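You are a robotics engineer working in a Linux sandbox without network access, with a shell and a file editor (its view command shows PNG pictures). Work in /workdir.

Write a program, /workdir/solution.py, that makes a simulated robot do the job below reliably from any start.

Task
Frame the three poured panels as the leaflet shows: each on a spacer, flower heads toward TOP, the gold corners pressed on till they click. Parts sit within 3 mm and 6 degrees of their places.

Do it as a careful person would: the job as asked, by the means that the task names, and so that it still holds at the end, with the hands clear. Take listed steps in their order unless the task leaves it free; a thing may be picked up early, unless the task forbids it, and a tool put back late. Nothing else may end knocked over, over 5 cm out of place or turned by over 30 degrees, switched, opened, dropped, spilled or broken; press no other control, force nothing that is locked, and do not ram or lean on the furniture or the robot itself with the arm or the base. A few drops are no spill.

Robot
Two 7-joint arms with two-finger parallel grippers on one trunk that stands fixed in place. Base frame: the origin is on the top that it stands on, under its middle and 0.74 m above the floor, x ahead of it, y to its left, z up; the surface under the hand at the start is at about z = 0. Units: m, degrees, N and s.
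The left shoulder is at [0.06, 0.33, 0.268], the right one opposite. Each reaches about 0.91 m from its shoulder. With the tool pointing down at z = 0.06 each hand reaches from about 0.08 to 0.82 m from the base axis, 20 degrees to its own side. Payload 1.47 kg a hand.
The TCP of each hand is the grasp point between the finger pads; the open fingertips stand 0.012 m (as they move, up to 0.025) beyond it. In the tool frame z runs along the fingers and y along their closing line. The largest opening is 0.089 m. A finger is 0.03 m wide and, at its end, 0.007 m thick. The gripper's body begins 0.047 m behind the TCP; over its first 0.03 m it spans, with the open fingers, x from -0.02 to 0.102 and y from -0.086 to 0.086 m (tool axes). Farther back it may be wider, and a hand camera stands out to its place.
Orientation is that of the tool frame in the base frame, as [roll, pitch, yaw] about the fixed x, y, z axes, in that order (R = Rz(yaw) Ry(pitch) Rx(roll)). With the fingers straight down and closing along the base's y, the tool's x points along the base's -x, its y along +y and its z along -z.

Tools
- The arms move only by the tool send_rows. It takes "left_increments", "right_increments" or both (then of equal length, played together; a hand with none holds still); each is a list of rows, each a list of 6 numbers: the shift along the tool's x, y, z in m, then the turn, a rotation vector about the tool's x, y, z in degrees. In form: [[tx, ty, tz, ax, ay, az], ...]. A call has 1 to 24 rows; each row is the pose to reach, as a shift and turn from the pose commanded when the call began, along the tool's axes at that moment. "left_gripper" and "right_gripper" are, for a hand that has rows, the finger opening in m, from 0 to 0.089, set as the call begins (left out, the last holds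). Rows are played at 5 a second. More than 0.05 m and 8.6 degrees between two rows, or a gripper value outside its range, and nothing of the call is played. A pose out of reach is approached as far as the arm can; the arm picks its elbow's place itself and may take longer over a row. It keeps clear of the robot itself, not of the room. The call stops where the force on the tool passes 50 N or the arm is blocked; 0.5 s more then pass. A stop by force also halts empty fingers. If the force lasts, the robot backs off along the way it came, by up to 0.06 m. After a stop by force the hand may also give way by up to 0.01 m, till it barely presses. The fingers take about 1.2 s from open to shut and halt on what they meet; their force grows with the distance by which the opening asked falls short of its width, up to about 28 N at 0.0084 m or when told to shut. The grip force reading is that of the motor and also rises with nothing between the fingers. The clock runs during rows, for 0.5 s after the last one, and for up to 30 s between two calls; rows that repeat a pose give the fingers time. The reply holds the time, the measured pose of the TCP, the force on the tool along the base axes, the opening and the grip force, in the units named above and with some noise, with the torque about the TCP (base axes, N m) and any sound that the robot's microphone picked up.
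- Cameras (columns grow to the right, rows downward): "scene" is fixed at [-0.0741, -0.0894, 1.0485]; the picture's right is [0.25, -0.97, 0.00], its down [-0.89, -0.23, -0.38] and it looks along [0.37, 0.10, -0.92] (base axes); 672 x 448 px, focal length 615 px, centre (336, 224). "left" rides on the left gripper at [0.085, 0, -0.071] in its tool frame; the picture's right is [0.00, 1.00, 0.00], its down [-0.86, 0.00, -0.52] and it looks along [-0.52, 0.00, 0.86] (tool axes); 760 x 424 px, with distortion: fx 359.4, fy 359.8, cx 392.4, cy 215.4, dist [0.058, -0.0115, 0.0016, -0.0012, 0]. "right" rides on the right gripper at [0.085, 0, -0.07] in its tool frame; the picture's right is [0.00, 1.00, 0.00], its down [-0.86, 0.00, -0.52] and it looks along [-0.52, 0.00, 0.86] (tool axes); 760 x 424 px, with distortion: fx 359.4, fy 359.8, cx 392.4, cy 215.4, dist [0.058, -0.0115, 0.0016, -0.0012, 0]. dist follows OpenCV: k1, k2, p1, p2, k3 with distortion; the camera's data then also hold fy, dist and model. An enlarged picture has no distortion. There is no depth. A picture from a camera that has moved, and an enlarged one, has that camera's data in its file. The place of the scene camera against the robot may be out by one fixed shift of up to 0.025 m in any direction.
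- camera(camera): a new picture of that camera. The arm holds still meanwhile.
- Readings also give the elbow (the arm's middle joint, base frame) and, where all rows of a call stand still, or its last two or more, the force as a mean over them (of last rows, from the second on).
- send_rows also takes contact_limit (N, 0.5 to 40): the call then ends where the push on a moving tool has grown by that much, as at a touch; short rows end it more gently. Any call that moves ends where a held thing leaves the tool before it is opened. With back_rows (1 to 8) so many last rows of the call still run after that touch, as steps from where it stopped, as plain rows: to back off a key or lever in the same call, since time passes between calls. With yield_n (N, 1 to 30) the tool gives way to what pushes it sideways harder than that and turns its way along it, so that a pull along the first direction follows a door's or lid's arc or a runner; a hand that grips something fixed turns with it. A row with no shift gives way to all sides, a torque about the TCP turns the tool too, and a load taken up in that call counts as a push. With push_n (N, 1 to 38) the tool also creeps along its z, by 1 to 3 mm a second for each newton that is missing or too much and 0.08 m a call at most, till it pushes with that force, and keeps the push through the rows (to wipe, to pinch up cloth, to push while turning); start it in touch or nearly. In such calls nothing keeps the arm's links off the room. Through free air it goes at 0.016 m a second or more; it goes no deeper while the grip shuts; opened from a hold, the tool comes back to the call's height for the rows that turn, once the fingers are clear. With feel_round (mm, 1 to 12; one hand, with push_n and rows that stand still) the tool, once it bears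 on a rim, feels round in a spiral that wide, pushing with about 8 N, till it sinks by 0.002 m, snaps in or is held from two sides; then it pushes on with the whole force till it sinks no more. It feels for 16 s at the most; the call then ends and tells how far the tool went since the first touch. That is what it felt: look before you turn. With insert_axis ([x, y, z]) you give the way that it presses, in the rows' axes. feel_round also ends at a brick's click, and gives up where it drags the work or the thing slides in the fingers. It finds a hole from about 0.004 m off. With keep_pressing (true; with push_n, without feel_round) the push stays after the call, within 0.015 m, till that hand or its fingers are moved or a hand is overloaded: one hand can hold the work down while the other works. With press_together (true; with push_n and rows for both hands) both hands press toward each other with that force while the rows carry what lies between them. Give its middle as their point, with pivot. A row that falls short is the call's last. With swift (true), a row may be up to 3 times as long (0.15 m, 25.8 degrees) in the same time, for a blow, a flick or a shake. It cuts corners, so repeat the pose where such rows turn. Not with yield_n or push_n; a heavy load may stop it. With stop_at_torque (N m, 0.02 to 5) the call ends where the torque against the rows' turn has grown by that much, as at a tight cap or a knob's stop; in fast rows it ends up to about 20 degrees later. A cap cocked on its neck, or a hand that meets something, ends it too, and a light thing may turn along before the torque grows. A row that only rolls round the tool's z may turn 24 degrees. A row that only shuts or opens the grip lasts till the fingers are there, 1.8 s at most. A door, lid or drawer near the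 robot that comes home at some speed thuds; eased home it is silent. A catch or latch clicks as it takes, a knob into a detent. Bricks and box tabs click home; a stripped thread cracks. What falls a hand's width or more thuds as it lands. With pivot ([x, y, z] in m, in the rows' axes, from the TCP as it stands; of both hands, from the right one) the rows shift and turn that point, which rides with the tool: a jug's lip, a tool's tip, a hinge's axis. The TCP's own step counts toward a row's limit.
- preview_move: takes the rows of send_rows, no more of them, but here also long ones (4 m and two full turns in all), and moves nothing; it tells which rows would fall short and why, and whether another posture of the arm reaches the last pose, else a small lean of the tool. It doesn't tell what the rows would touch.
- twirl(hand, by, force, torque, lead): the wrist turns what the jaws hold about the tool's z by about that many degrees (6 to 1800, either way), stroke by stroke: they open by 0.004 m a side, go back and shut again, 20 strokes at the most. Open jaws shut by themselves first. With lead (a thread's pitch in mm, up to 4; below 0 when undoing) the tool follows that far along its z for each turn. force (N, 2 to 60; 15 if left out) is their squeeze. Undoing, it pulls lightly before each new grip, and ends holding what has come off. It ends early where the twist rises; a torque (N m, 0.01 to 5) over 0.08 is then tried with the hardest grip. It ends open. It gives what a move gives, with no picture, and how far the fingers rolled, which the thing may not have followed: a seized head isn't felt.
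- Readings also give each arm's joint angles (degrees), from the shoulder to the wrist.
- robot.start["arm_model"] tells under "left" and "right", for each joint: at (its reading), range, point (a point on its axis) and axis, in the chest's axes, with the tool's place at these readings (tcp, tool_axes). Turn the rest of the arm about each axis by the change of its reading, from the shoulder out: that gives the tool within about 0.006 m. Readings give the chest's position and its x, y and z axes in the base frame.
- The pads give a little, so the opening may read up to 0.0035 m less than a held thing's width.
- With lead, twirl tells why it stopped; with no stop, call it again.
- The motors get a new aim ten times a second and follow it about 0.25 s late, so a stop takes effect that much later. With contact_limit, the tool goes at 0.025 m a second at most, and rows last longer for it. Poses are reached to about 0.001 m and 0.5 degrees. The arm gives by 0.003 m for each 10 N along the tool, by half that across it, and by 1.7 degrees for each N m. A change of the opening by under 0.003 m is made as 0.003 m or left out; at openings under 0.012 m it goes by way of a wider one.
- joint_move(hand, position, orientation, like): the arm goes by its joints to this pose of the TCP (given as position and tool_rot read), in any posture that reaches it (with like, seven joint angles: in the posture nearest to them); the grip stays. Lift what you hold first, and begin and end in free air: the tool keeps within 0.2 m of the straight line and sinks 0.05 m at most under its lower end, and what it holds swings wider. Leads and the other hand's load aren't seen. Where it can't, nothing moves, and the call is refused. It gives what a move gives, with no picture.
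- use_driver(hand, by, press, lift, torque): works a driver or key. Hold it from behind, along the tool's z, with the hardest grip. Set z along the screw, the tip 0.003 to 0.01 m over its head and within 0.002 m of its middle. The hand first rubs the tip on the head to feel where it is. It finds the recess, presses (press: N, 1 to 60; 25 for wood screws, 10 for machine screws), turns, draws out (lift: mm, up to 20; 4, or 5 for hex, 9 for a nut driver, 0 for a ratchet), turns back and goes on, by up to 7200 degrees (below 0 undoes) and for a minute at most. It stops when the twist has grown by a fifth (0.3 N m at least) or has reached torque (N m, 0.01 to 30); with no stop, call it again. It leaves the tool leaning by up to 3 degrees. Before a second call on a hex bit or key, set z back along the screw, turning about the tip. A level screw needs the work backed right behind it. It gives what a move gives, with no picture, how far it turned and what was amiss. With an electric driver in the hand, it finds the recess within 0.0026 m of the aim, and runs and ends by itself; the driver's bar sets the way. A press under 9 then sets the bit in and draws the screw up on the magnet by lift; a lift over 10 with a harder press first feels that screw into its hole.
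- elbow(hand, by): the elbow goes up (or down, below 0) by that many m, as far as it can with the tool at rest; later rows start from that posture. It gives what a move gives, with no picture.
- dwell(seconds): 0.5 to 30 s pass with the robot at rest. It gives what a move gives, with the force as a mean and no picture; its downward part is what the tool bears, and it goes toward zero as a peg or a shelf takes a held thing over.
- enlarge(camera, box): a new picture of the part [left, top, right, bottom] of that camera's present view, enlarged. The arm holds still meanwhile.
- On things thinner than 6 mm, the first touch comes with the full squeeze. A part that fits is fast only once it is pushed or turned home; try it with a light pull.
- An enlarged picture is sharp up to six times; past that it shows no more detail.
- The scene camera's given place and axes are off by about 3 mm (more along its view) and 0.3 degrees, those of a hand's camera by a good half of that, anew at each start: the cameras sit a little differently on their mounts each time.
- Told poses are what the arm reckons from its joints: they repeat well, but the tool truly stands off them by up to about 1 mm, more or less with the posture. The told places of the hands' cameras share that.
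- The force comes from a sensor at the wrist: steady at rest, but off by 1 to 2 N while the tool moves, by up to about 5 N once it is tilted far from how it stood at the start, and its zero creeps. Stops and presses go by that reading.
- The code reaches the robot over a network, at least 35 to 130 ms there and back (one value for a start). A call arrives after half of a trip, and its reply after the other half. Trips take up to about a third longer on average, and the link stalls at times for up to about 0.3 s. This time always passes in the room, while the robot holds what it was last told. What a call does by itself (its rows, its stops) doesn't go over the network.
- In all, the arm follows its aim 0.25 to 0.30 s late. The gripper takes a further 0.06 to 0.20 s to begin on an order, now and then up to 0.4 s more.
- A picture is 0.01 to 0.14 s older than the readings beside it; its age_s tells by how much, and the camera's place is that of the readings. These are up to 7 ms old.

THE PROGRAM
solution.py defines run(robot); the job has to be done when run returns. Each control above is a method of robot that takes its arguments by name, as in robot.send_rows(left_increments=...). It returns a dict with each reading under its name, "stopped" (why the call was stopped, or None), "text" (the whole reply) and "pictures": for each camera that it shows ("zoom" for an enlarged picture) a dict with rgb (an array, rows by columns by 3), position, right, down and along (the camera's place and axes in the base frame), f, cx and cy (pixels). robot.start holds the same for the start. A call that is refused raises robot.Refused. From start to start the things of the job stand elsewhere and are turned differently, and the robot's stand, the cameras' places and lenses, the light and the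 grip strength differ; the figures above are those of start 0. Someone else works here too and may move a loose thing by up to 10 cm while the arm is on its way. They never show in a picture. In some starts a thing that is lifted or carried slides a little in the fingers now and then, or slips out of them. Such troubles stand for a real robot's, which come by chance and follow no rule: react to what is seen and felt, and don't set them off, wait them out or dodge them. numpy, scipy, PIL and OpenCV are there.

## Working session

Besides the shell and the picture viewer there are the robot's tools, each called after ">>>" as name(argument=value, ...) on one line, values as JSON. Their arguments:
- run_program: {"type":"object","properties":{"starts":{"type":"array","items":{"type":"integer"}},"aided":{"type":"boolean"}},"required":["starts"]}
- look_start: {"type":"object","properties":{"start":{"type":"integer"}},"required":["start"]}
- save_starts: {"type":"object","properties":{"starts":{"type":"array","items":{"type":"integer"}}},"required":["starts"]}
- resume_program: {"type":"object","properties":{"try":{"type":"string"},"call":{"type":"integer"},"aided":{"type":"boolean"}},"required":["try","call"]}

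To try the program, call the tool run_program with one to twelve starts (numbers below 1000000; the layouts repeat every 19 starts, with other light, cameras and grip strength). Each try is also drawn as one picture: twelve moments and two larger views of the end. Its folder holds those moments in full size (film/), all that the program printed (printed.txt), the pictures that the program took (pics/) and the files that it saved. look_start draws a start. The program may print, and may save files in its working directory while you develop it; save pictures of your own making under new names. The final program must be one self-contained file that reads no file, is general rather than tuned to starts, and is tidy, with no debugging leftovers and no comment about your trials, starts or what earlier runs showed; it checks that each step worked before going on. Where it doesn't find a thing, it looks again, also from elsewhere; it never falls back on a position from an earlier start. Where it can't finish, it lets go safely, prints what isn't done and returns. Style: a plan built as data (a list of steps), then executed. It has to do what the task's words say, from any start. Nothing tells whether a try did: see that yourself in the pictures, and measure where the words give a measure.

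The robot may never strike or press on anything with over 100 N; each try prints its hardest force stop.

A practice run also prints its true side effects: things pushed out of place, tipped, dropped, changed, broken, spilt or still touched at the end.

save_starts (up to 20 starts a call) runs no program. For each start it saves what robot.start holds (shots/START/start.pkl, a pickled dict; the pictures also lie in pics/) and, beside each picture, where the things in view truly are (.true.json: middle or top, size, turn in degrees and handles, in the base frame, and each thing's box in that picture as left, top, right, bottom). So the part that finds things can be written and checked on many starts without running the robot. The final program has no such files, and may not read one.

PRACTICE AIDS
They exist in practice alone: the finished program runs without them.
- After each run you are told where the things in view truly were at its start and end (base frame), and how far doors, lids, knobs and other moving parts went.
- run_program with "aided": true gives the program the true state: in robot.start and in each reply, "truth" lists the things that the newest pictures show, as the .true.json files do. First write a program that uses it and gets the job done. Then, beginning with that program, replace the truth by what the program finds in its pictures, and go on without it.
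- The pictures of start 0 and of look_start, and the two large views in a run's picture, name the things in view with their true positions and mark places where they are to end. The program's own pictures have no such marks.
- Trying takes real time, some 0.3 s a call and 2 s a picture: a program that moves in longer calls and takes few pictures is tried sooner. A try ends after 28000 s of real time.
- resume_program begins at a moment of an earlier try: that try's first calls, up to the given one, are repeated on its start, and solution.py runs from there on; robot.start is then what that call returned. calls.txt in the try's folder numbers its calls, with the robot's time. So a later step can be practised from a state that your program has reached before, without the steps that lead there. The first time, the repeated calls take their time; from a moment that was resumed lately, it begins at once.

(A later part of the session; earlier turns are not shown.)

View /workdir/view/a.png

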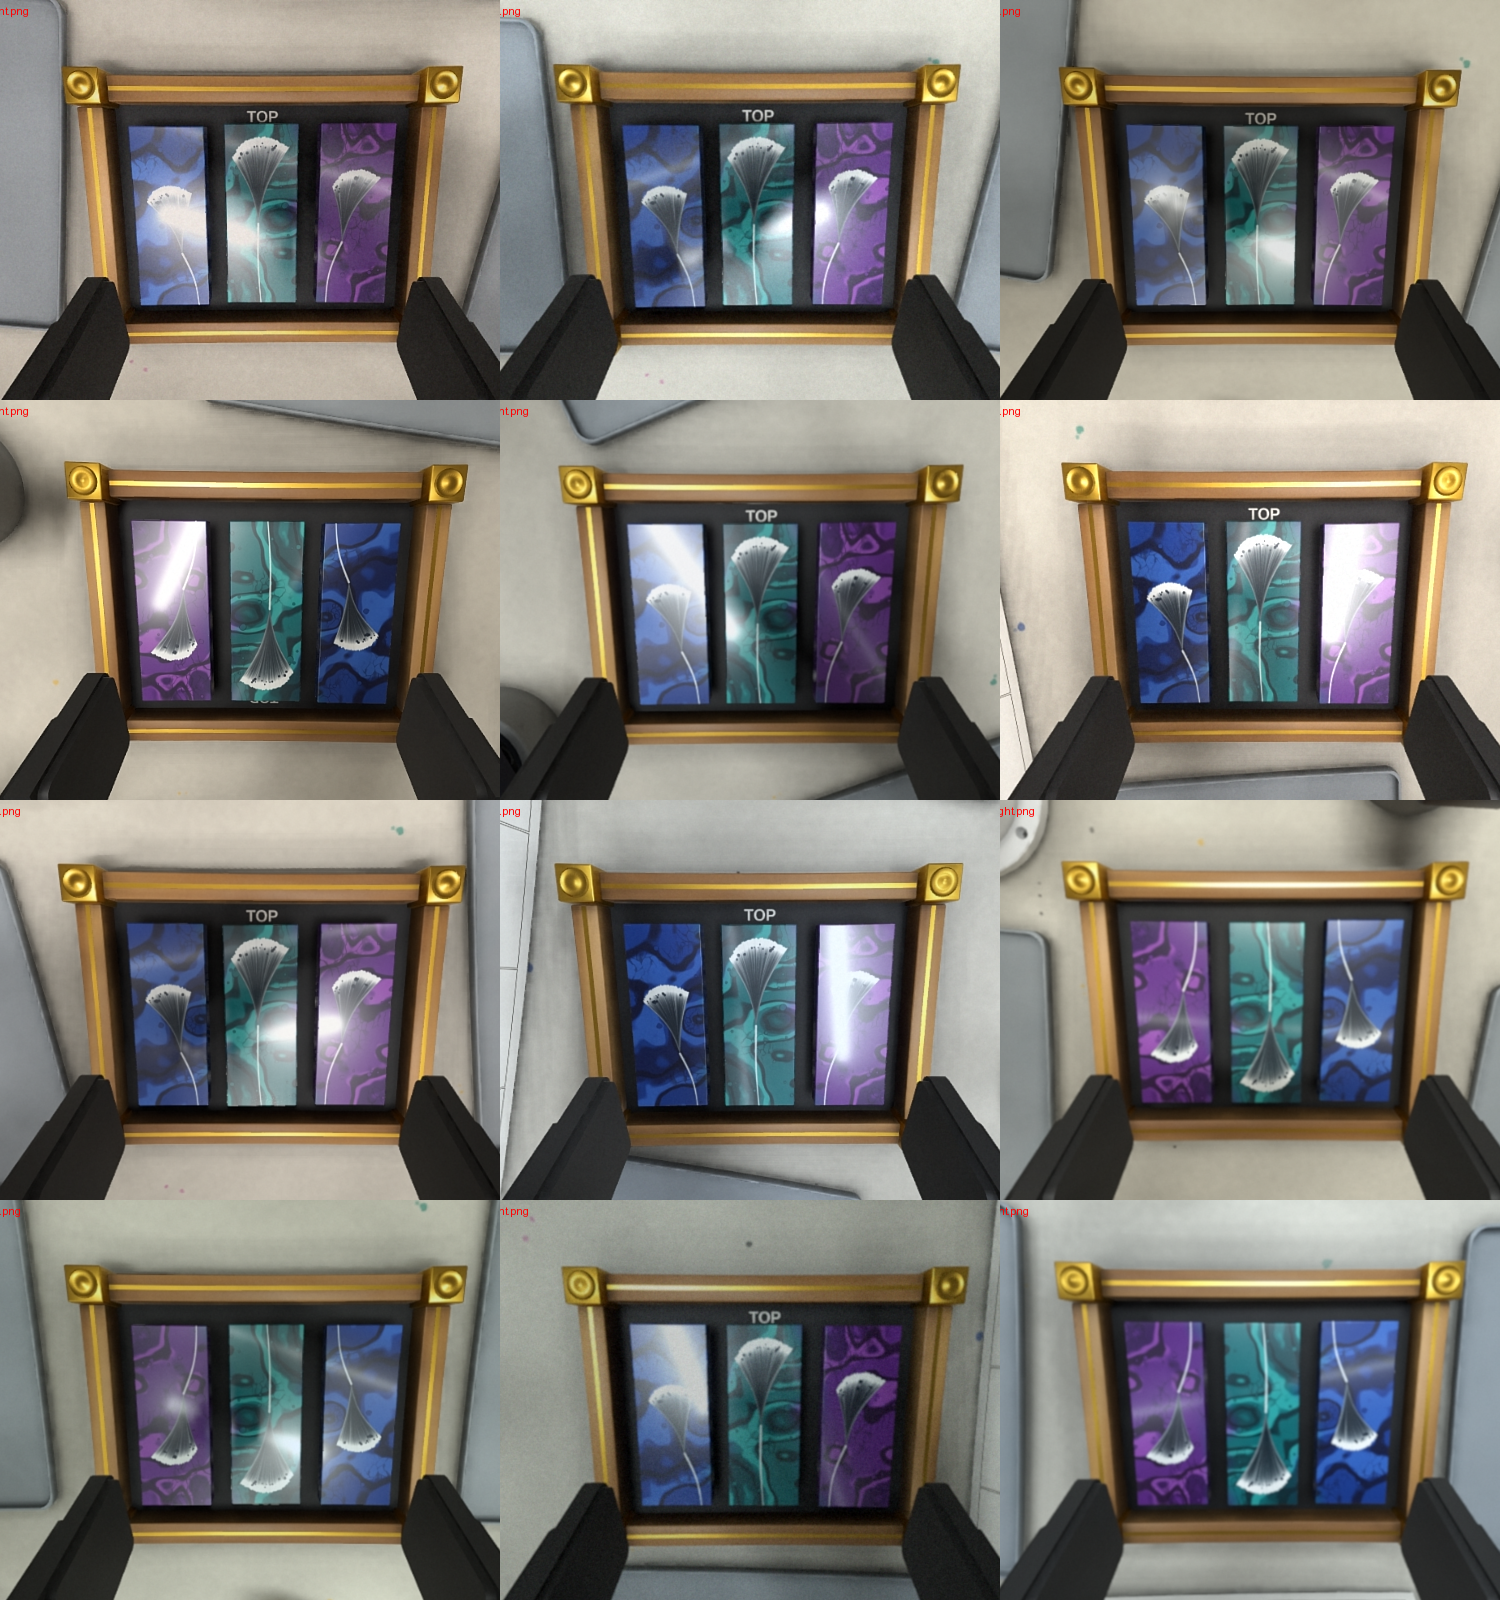

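View /workdir/view/b.png

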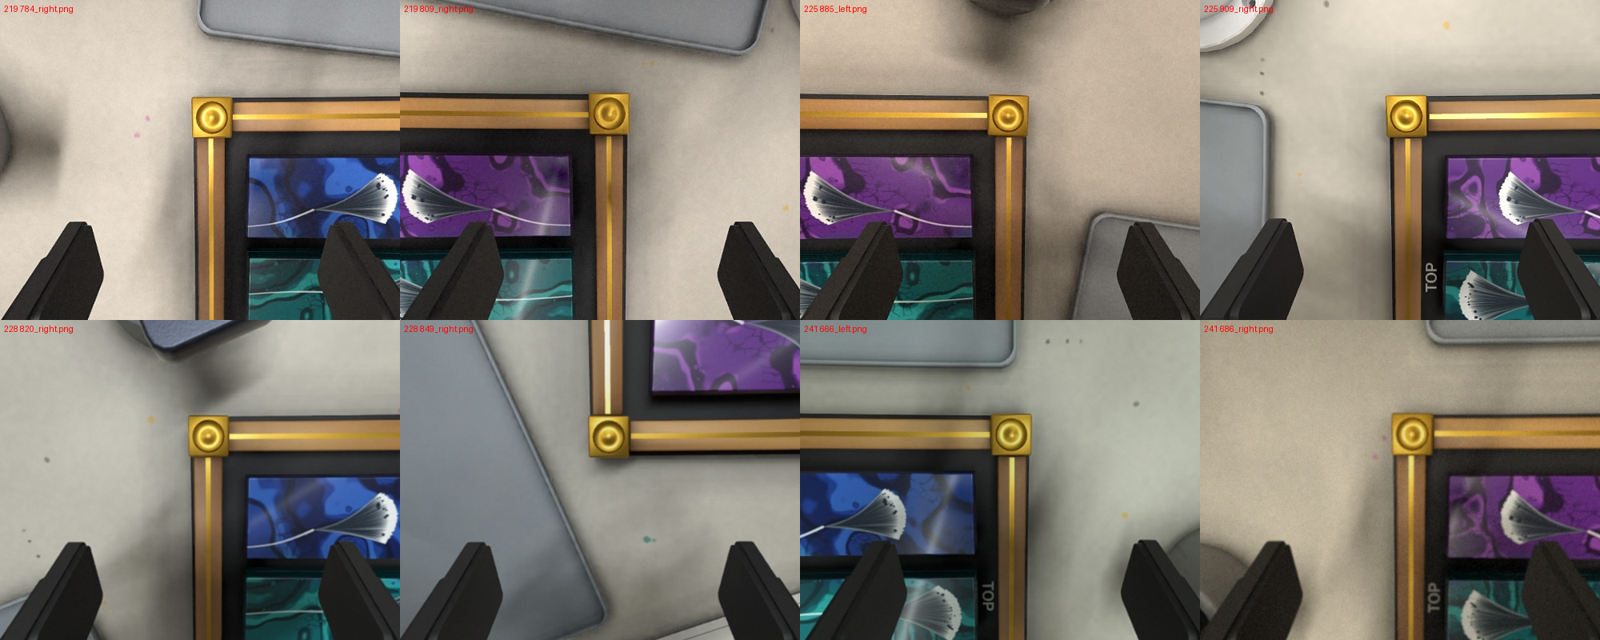

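```bash
cd /workdir && tail -82 runs/041_start225/calls.txt | awk '{printf "%s:%s:%s  ", $1,$2,substr($4,1,6)} END{print ""}'; echo; tail -40 runs/041_start219/calls.txt | awk '{printf "%s:%s:%s  ", $1,$2,substr($4,1,6)} END{print ""}'; ls runs/041_start233/pics/*.png | xargs -n1 basename | sort -n | tr '\n' ' '; echo; ls runs/041_start225/pics/*.png | xargs -n1 basename | sort -n | tail -26 | tr '\n' ' '; cat dev/grid.py
```

```text
786:1259.1:send_r  787:1260.6:joint_  788:1261.7:send_r  789:1263.2:send_r  790:1266.2:send_r  791:1267.3:send_r  792:1271.5:send_r  793:1272.5:send_r  794:1273.7:joint_  795:1275.7:joint_  796:1277.9:joint_  797:1280.1:joint_  798:1281.2:joint_  799:1283.0:joint_  800:1285.3:joint_  801:1287.9:joint_  802:1289.2:joint_  803:1289.3:camera  804:1291.4:send_r  805:1292.7:joint_  806:1293.8:send_r  807:1295.3:send_r  808:1298.4:send_r  809:1299.5:send_r  810:1303.7:send_r  811:1305.5:send_r  812:1306.5:joint_  813:1309.0:joint_  814:1311.5:joint_  815:1312.5:joint_  816:1312.6:previe  817:1314.7:send_r  818:1315.7:joint_  819:1317.2:joint_  820:1318.8:joint_  821:1321.1:joint_  822:1323.2:joint_  823:1323.4:camera  824:1325.5:joint_  825:1327.2:joint_  826:1329.7:joint_  827:1331.3:joint_  828:1332.3:joint_  829:1332.4:previe  830:1332.5:previe  831:1332.6:previe  832:1333.6:joint_  833:1335.6:joint_  834:1337.9:joint_  835:1339.9:joint_  836:1341.3:joint_  837:1342.3:send_r  838:1343.9:send_r  839:1346.9:send_r  840:1348.0:send_r  841:1352.0:send_r  842:1353.1:send_r  843:1355.2:send_r  844:1357.3:joint_  845:1362.9:joint_  846:1364.2:joint_  847:1364.3:camera  848:1365.8:joint_  849:1367.4:joint_  850:1369.3:joint_  851:1370.4:joint_  852:1370.7:previe  853:1370.8:previe  854:1370.9:previe  855:1373.0:send_r  856:1373.9:joint_  857:1375.4:joint_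  858:1377.1:joint_  859:1378.5:joint_  860:1379.6:send_r  861:1381.1:send_r  862:1384.0:send_r  863:1385.0:send_r  864:1386.4:joint_  865:1388.0:joint_  866:1389.8:joint_  867:1390.8:joint_  

720:1083.9:joint_  721:1084.0:camera  722:1085.3:joint_  723:1087.7:joint_  724:1089.0:joint_  725:1089.0:camera  726:1090.4:joint_  727:1091.8:joint_  728:1093.5:joint_  729:1095.0:joint_  730:1095.9:joint_  731:1096.8:joint_  732:1098.1:joint_  733:1099.8:joint_  734:1101.2:joint_  735:1102.4:joint_  736:1103.4:send_r  737:1104.8:send_r  738:1106.8:send_r  739:1107.8:send_r  740:1109.6:joint_  741:1111.8:joint_  742:1113.5:joint_  743:1115.7:joint_  744:1117.4:joint_  745:1118.3:joint_  746:1121.4:joint_  747:1124.8:joint_  748:1126.1:joint_  749:1126.1:camera  750:1128.2:send_r  751:1129.5:joint_  752:1130.5:send_r  753:1132.0:send_r  754:1133.8:send_r  755:1134.8:send_r  756:1136.0:joint_  757:1139.3:joint_  758:1142.4:joint_  759:1143.4:joint_  
000_left.png 000_right.png 000_scene.png 013_right.png 018_right.png 023_right.png 028_right.png 035_left.png 040_left.png 045_left.png 050_left.png 055_left.png 060_left.png 075_right.png 080_right.png 085_right.png 092_right.png 109_right.png 117_right.png 131_right.png 147_right.png 155_right.png 169_right.png 185_right.png 193_right.png 206_right.png 219_right.png 236_right.png 241_right.png 245_right.png 249_right.png 257_left.png 261_left.png 265_left.png 270_left.png 280_right.png 292_right.png 306_right.png 318_right.png 329_right.png 340_right.png 352_right.png 364_right.png 372_right.png 388_right.png 412_right.png 415_right.png 431_right.png 444_right.png 453_right.png 467_right.png 490_right.png 493_right.png 509_right.png 522_right.png 531_right.png 542_right.png 562_right.png 565_right.png 581_right.png 594_right.png 605_right.png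 629_left.png 665_right.png 668_right.png 683_right.png 695_right.png 707_right.png 727_left.png 741_left.png 752_left.png 764_left.png 777_left.png 789_left.png 802_left.png 815_left.png 827_left.png 839_left.png 852_left.png 865_left.png 879_left.png 883_left.png 894_left.png 
526_right.png 537_right.png 560_right.png 584_right.png 587_right.png 604_right.png 617_right.png 629_right.png 646_left.png 660_left.png 672_left.png 695_left.png 710_left.png 721_left.png 733_left.png 746_left.png 758_left.png 770_left.png 781_left.png 794_left.png 809_left.png 833_right.png 846_left.png 864_right.png 885_left.png 909_right.png import sys,glob,os
from PIL import Image, ImageDraw
r=sys.argv[1]; ims=[]
for n in sys.argv[2:]:
    f=glob.glob(f'{r}/pics/{int(n):03d}_*.png')[0]
    im=Image.open(f).convert('RGB'); ImageDraw.Draw(im).text((5,5),os.path.basename(f),fill=(255,0,0)); ims.append(im)
W,H=ims[0].size; c=2; out=Image.new('RGB',(W*c,H*((len(ims)+1)//2)))
for i,im in enumerate(ims): out.paste(im,((i%c)*W,(i//c)*H))
out.save('view/a.png')
```

```bash
cd /workdir && rm -f view/a.png && python3 dev/grid.py runs/041_start233 206 219 236 270 && cp view/a.png view/b.png && ls runs/041_start240/pics/*.png | xargs -n1 basename | sort -n | tail -42 | tr '\n' ' '
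```

```text
634_left.png 647_left.png 662_left.png 679_left.png 692_left.png 708_left.png 723_right.png 728_right.png 732_right.png 736_right.png 744_left.png 748_left.png 752_left.png 757_left.png 762_left.png 774_right.png 802_right.png 819_right.png 823_right.png 827_right.png 831_right.png 840_left.png 844_left.png 848_left.png 852_left.png 856_left.png 868_left.png 880_left.png 894_left.png 907_right.png 928_right.png 933_right.png 949_right.png 951_right.png 953_right.png 958_right.png 973_right.png 986_right.png 999_right.png 1012_right.png 1016_right.png 1042_right.png 
```

View /workdir/view/b.png

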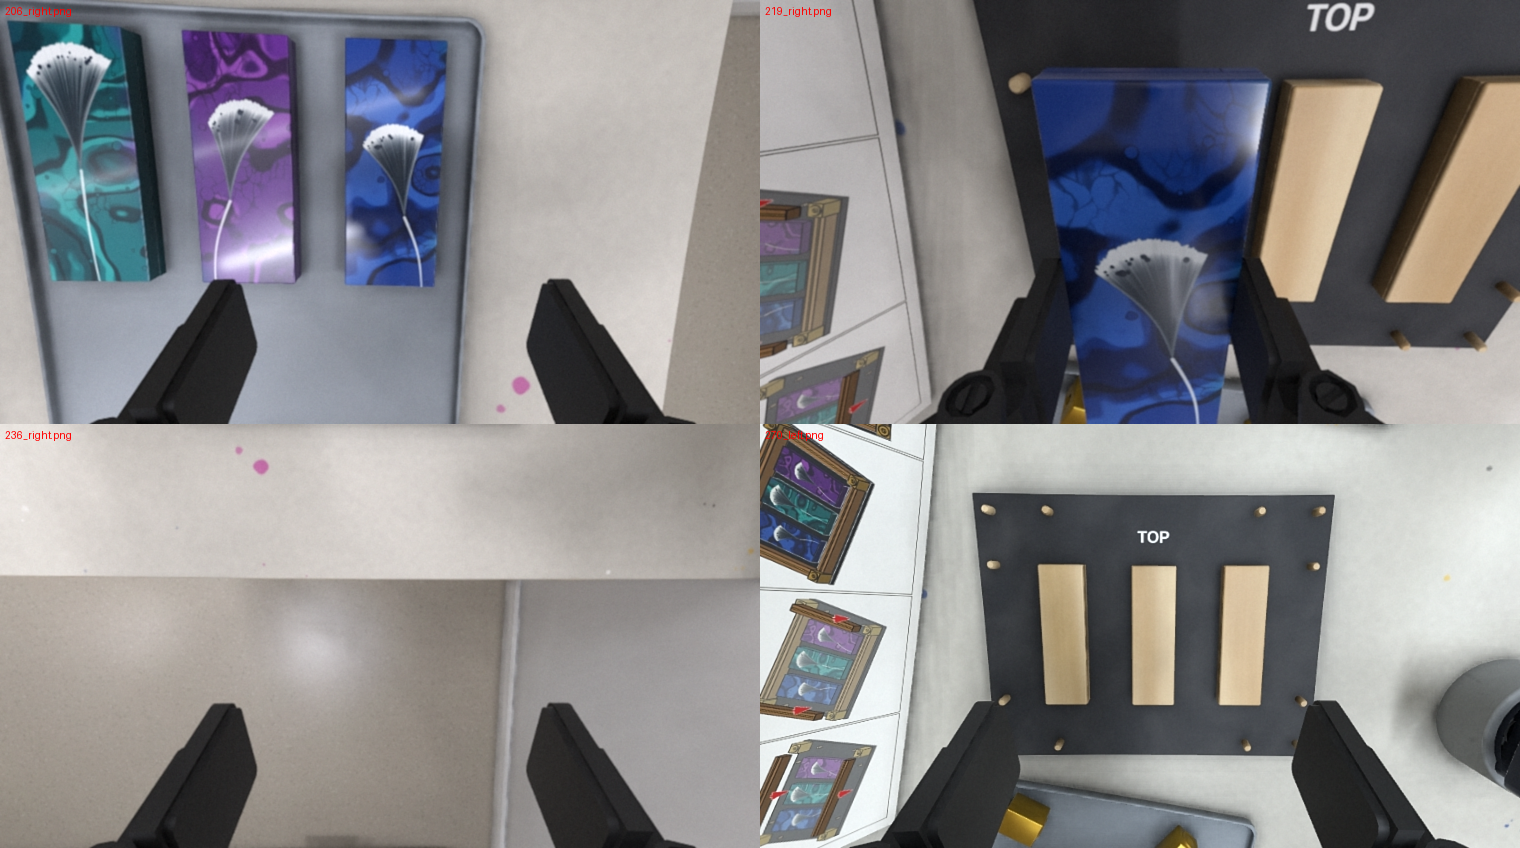

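```bash
cd /workdir && cmp solution.py runs/041_start245/solution.py && echo "identical to the tested file"; grep -n -i -E "truth|pickle|open\(|imwrite|debug|TODO|note\(|trial|start [0-9]" solution.py; grep -n "print(" solution.py; grep -n "# " solution.py | grep -v -- "----" | cut -c1-125; cat runs/041_start*/printed.txt
```

```text
identical to the tested file
1547:            print(f"Trouble: {trouble}.")
1555:            print(f"Not done: the {step.kind.name} at ({step.x}, {step.y}) on the board.")
25:    tint: str         # the colour map that shows it
26:    seat: float       # height of its underside when it is home
27:    entry: float      # height of its underside when it meets what guides it
28:    bite: float       # how far the fingertips reach down its sides
29:    hold: float = 0   # how far from its middle it is taken, so that the camera sees an end
43:TRIPTYCH_SIZE = (0.197, 0.140, 0.036)  # the three panels in place, up to their faces
356:    count: int    # outline points that lie on an edge in the picture
357:    share: float  # their share of those in sight
387:CLEAR_LEAD = 0.4  # a flower's direction counts as seen from here on
453:    half_turned: bool = False  # it lay upside down before its last quarter turn
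454:    blocked: tuple = ()        # the directions in which it couldn't be pushed
501:        least = 0.6 if kind.tint == "warm" else 0.45  # glare takes a share of what is glossy
556:    if kind.upright is CORNER:  # in shade its sides look brown
558:    elif kind in PANELS:  # its end may look grey, so that only the face shows
577:    elif upright in PANELS:  # glare may have hidden one end
639:TURN_HEIGHT = 0.155  # the hand turns upright, so a part taken at a lean has one end low
641:WRIST = (0, 0, -0.247)  # in the tool frame
642:# With the elbow up: how far the tool is from the shoulder, and joints 2, 4 and 6 for that.
645:POSTS = np.array([(0.06, 0.33), (0.02, 0), (0.06, -0.33)])  # the robot's columns and its mast
646:LEAFLET_LEAN = 0.73  # the leaflet stands at the back and leans away by this much
647:BODY = np.vstack([box((-0.02, 0.04), (-0.06, 0.06), (-0.047,)),     # the gripper,
648:                  box((0.11,), (-0.03, 0.03), (-0.055,)),           # its camera
649:                  box((-0.015, 0.015), (-0.03, 0.03), (0.025,))])   # and its fingers
680:        self.load = None    # the part that it holds, placed in the tool frame
681:        self.origin = None  # the stance at which it took that part
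682:        self.failed = []    # stances that didn't work
683:        self.beyond = []    # stances that are out of its reach
848:TIP_LEANS = (60, -30)  # the hand leans from one to the other to tip a corner over
849:ROLL = 44              # it rolls by so much to put a moulding on its edge
853:PUSH_GAP = 0.003       # between the fingers and a part that they are about to push
1127:SURVEY_SHIFTS = ((0, 0), (0.04, 0.045), (-0.03, -0.045))  # no two surveys in a row see the same
1128:HOVER = 0.072  # height of a held part's underside while it and its place are measured
1129:TRIES = 10     # for each step
1142:        self.put_in = []        # the steps whose part has been left in its place
1143:        self.done = []          # those of them that have passed their check
1144:        self.spare_room = None  # where the spacers and panels lay; parts are stood up there
1312:        endways = 0.002 * (kind not in MOULDINGS)  # their ends don't show against the corners
1315:        if len(found.edges.points) < 20:  # too little of its outline is in sight
1465:        inward = 0.025 * np.sign((step.x, step.y)) * (kind in MOULDINGS)  # so that its pegs show
Trouble: the fingers can't get round the spacer.
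Trouble: the board isn't where it was.
Trouble: the short moulding slipped out of the fingers.
Trouble: the fingers can't get round the short moulding.
```

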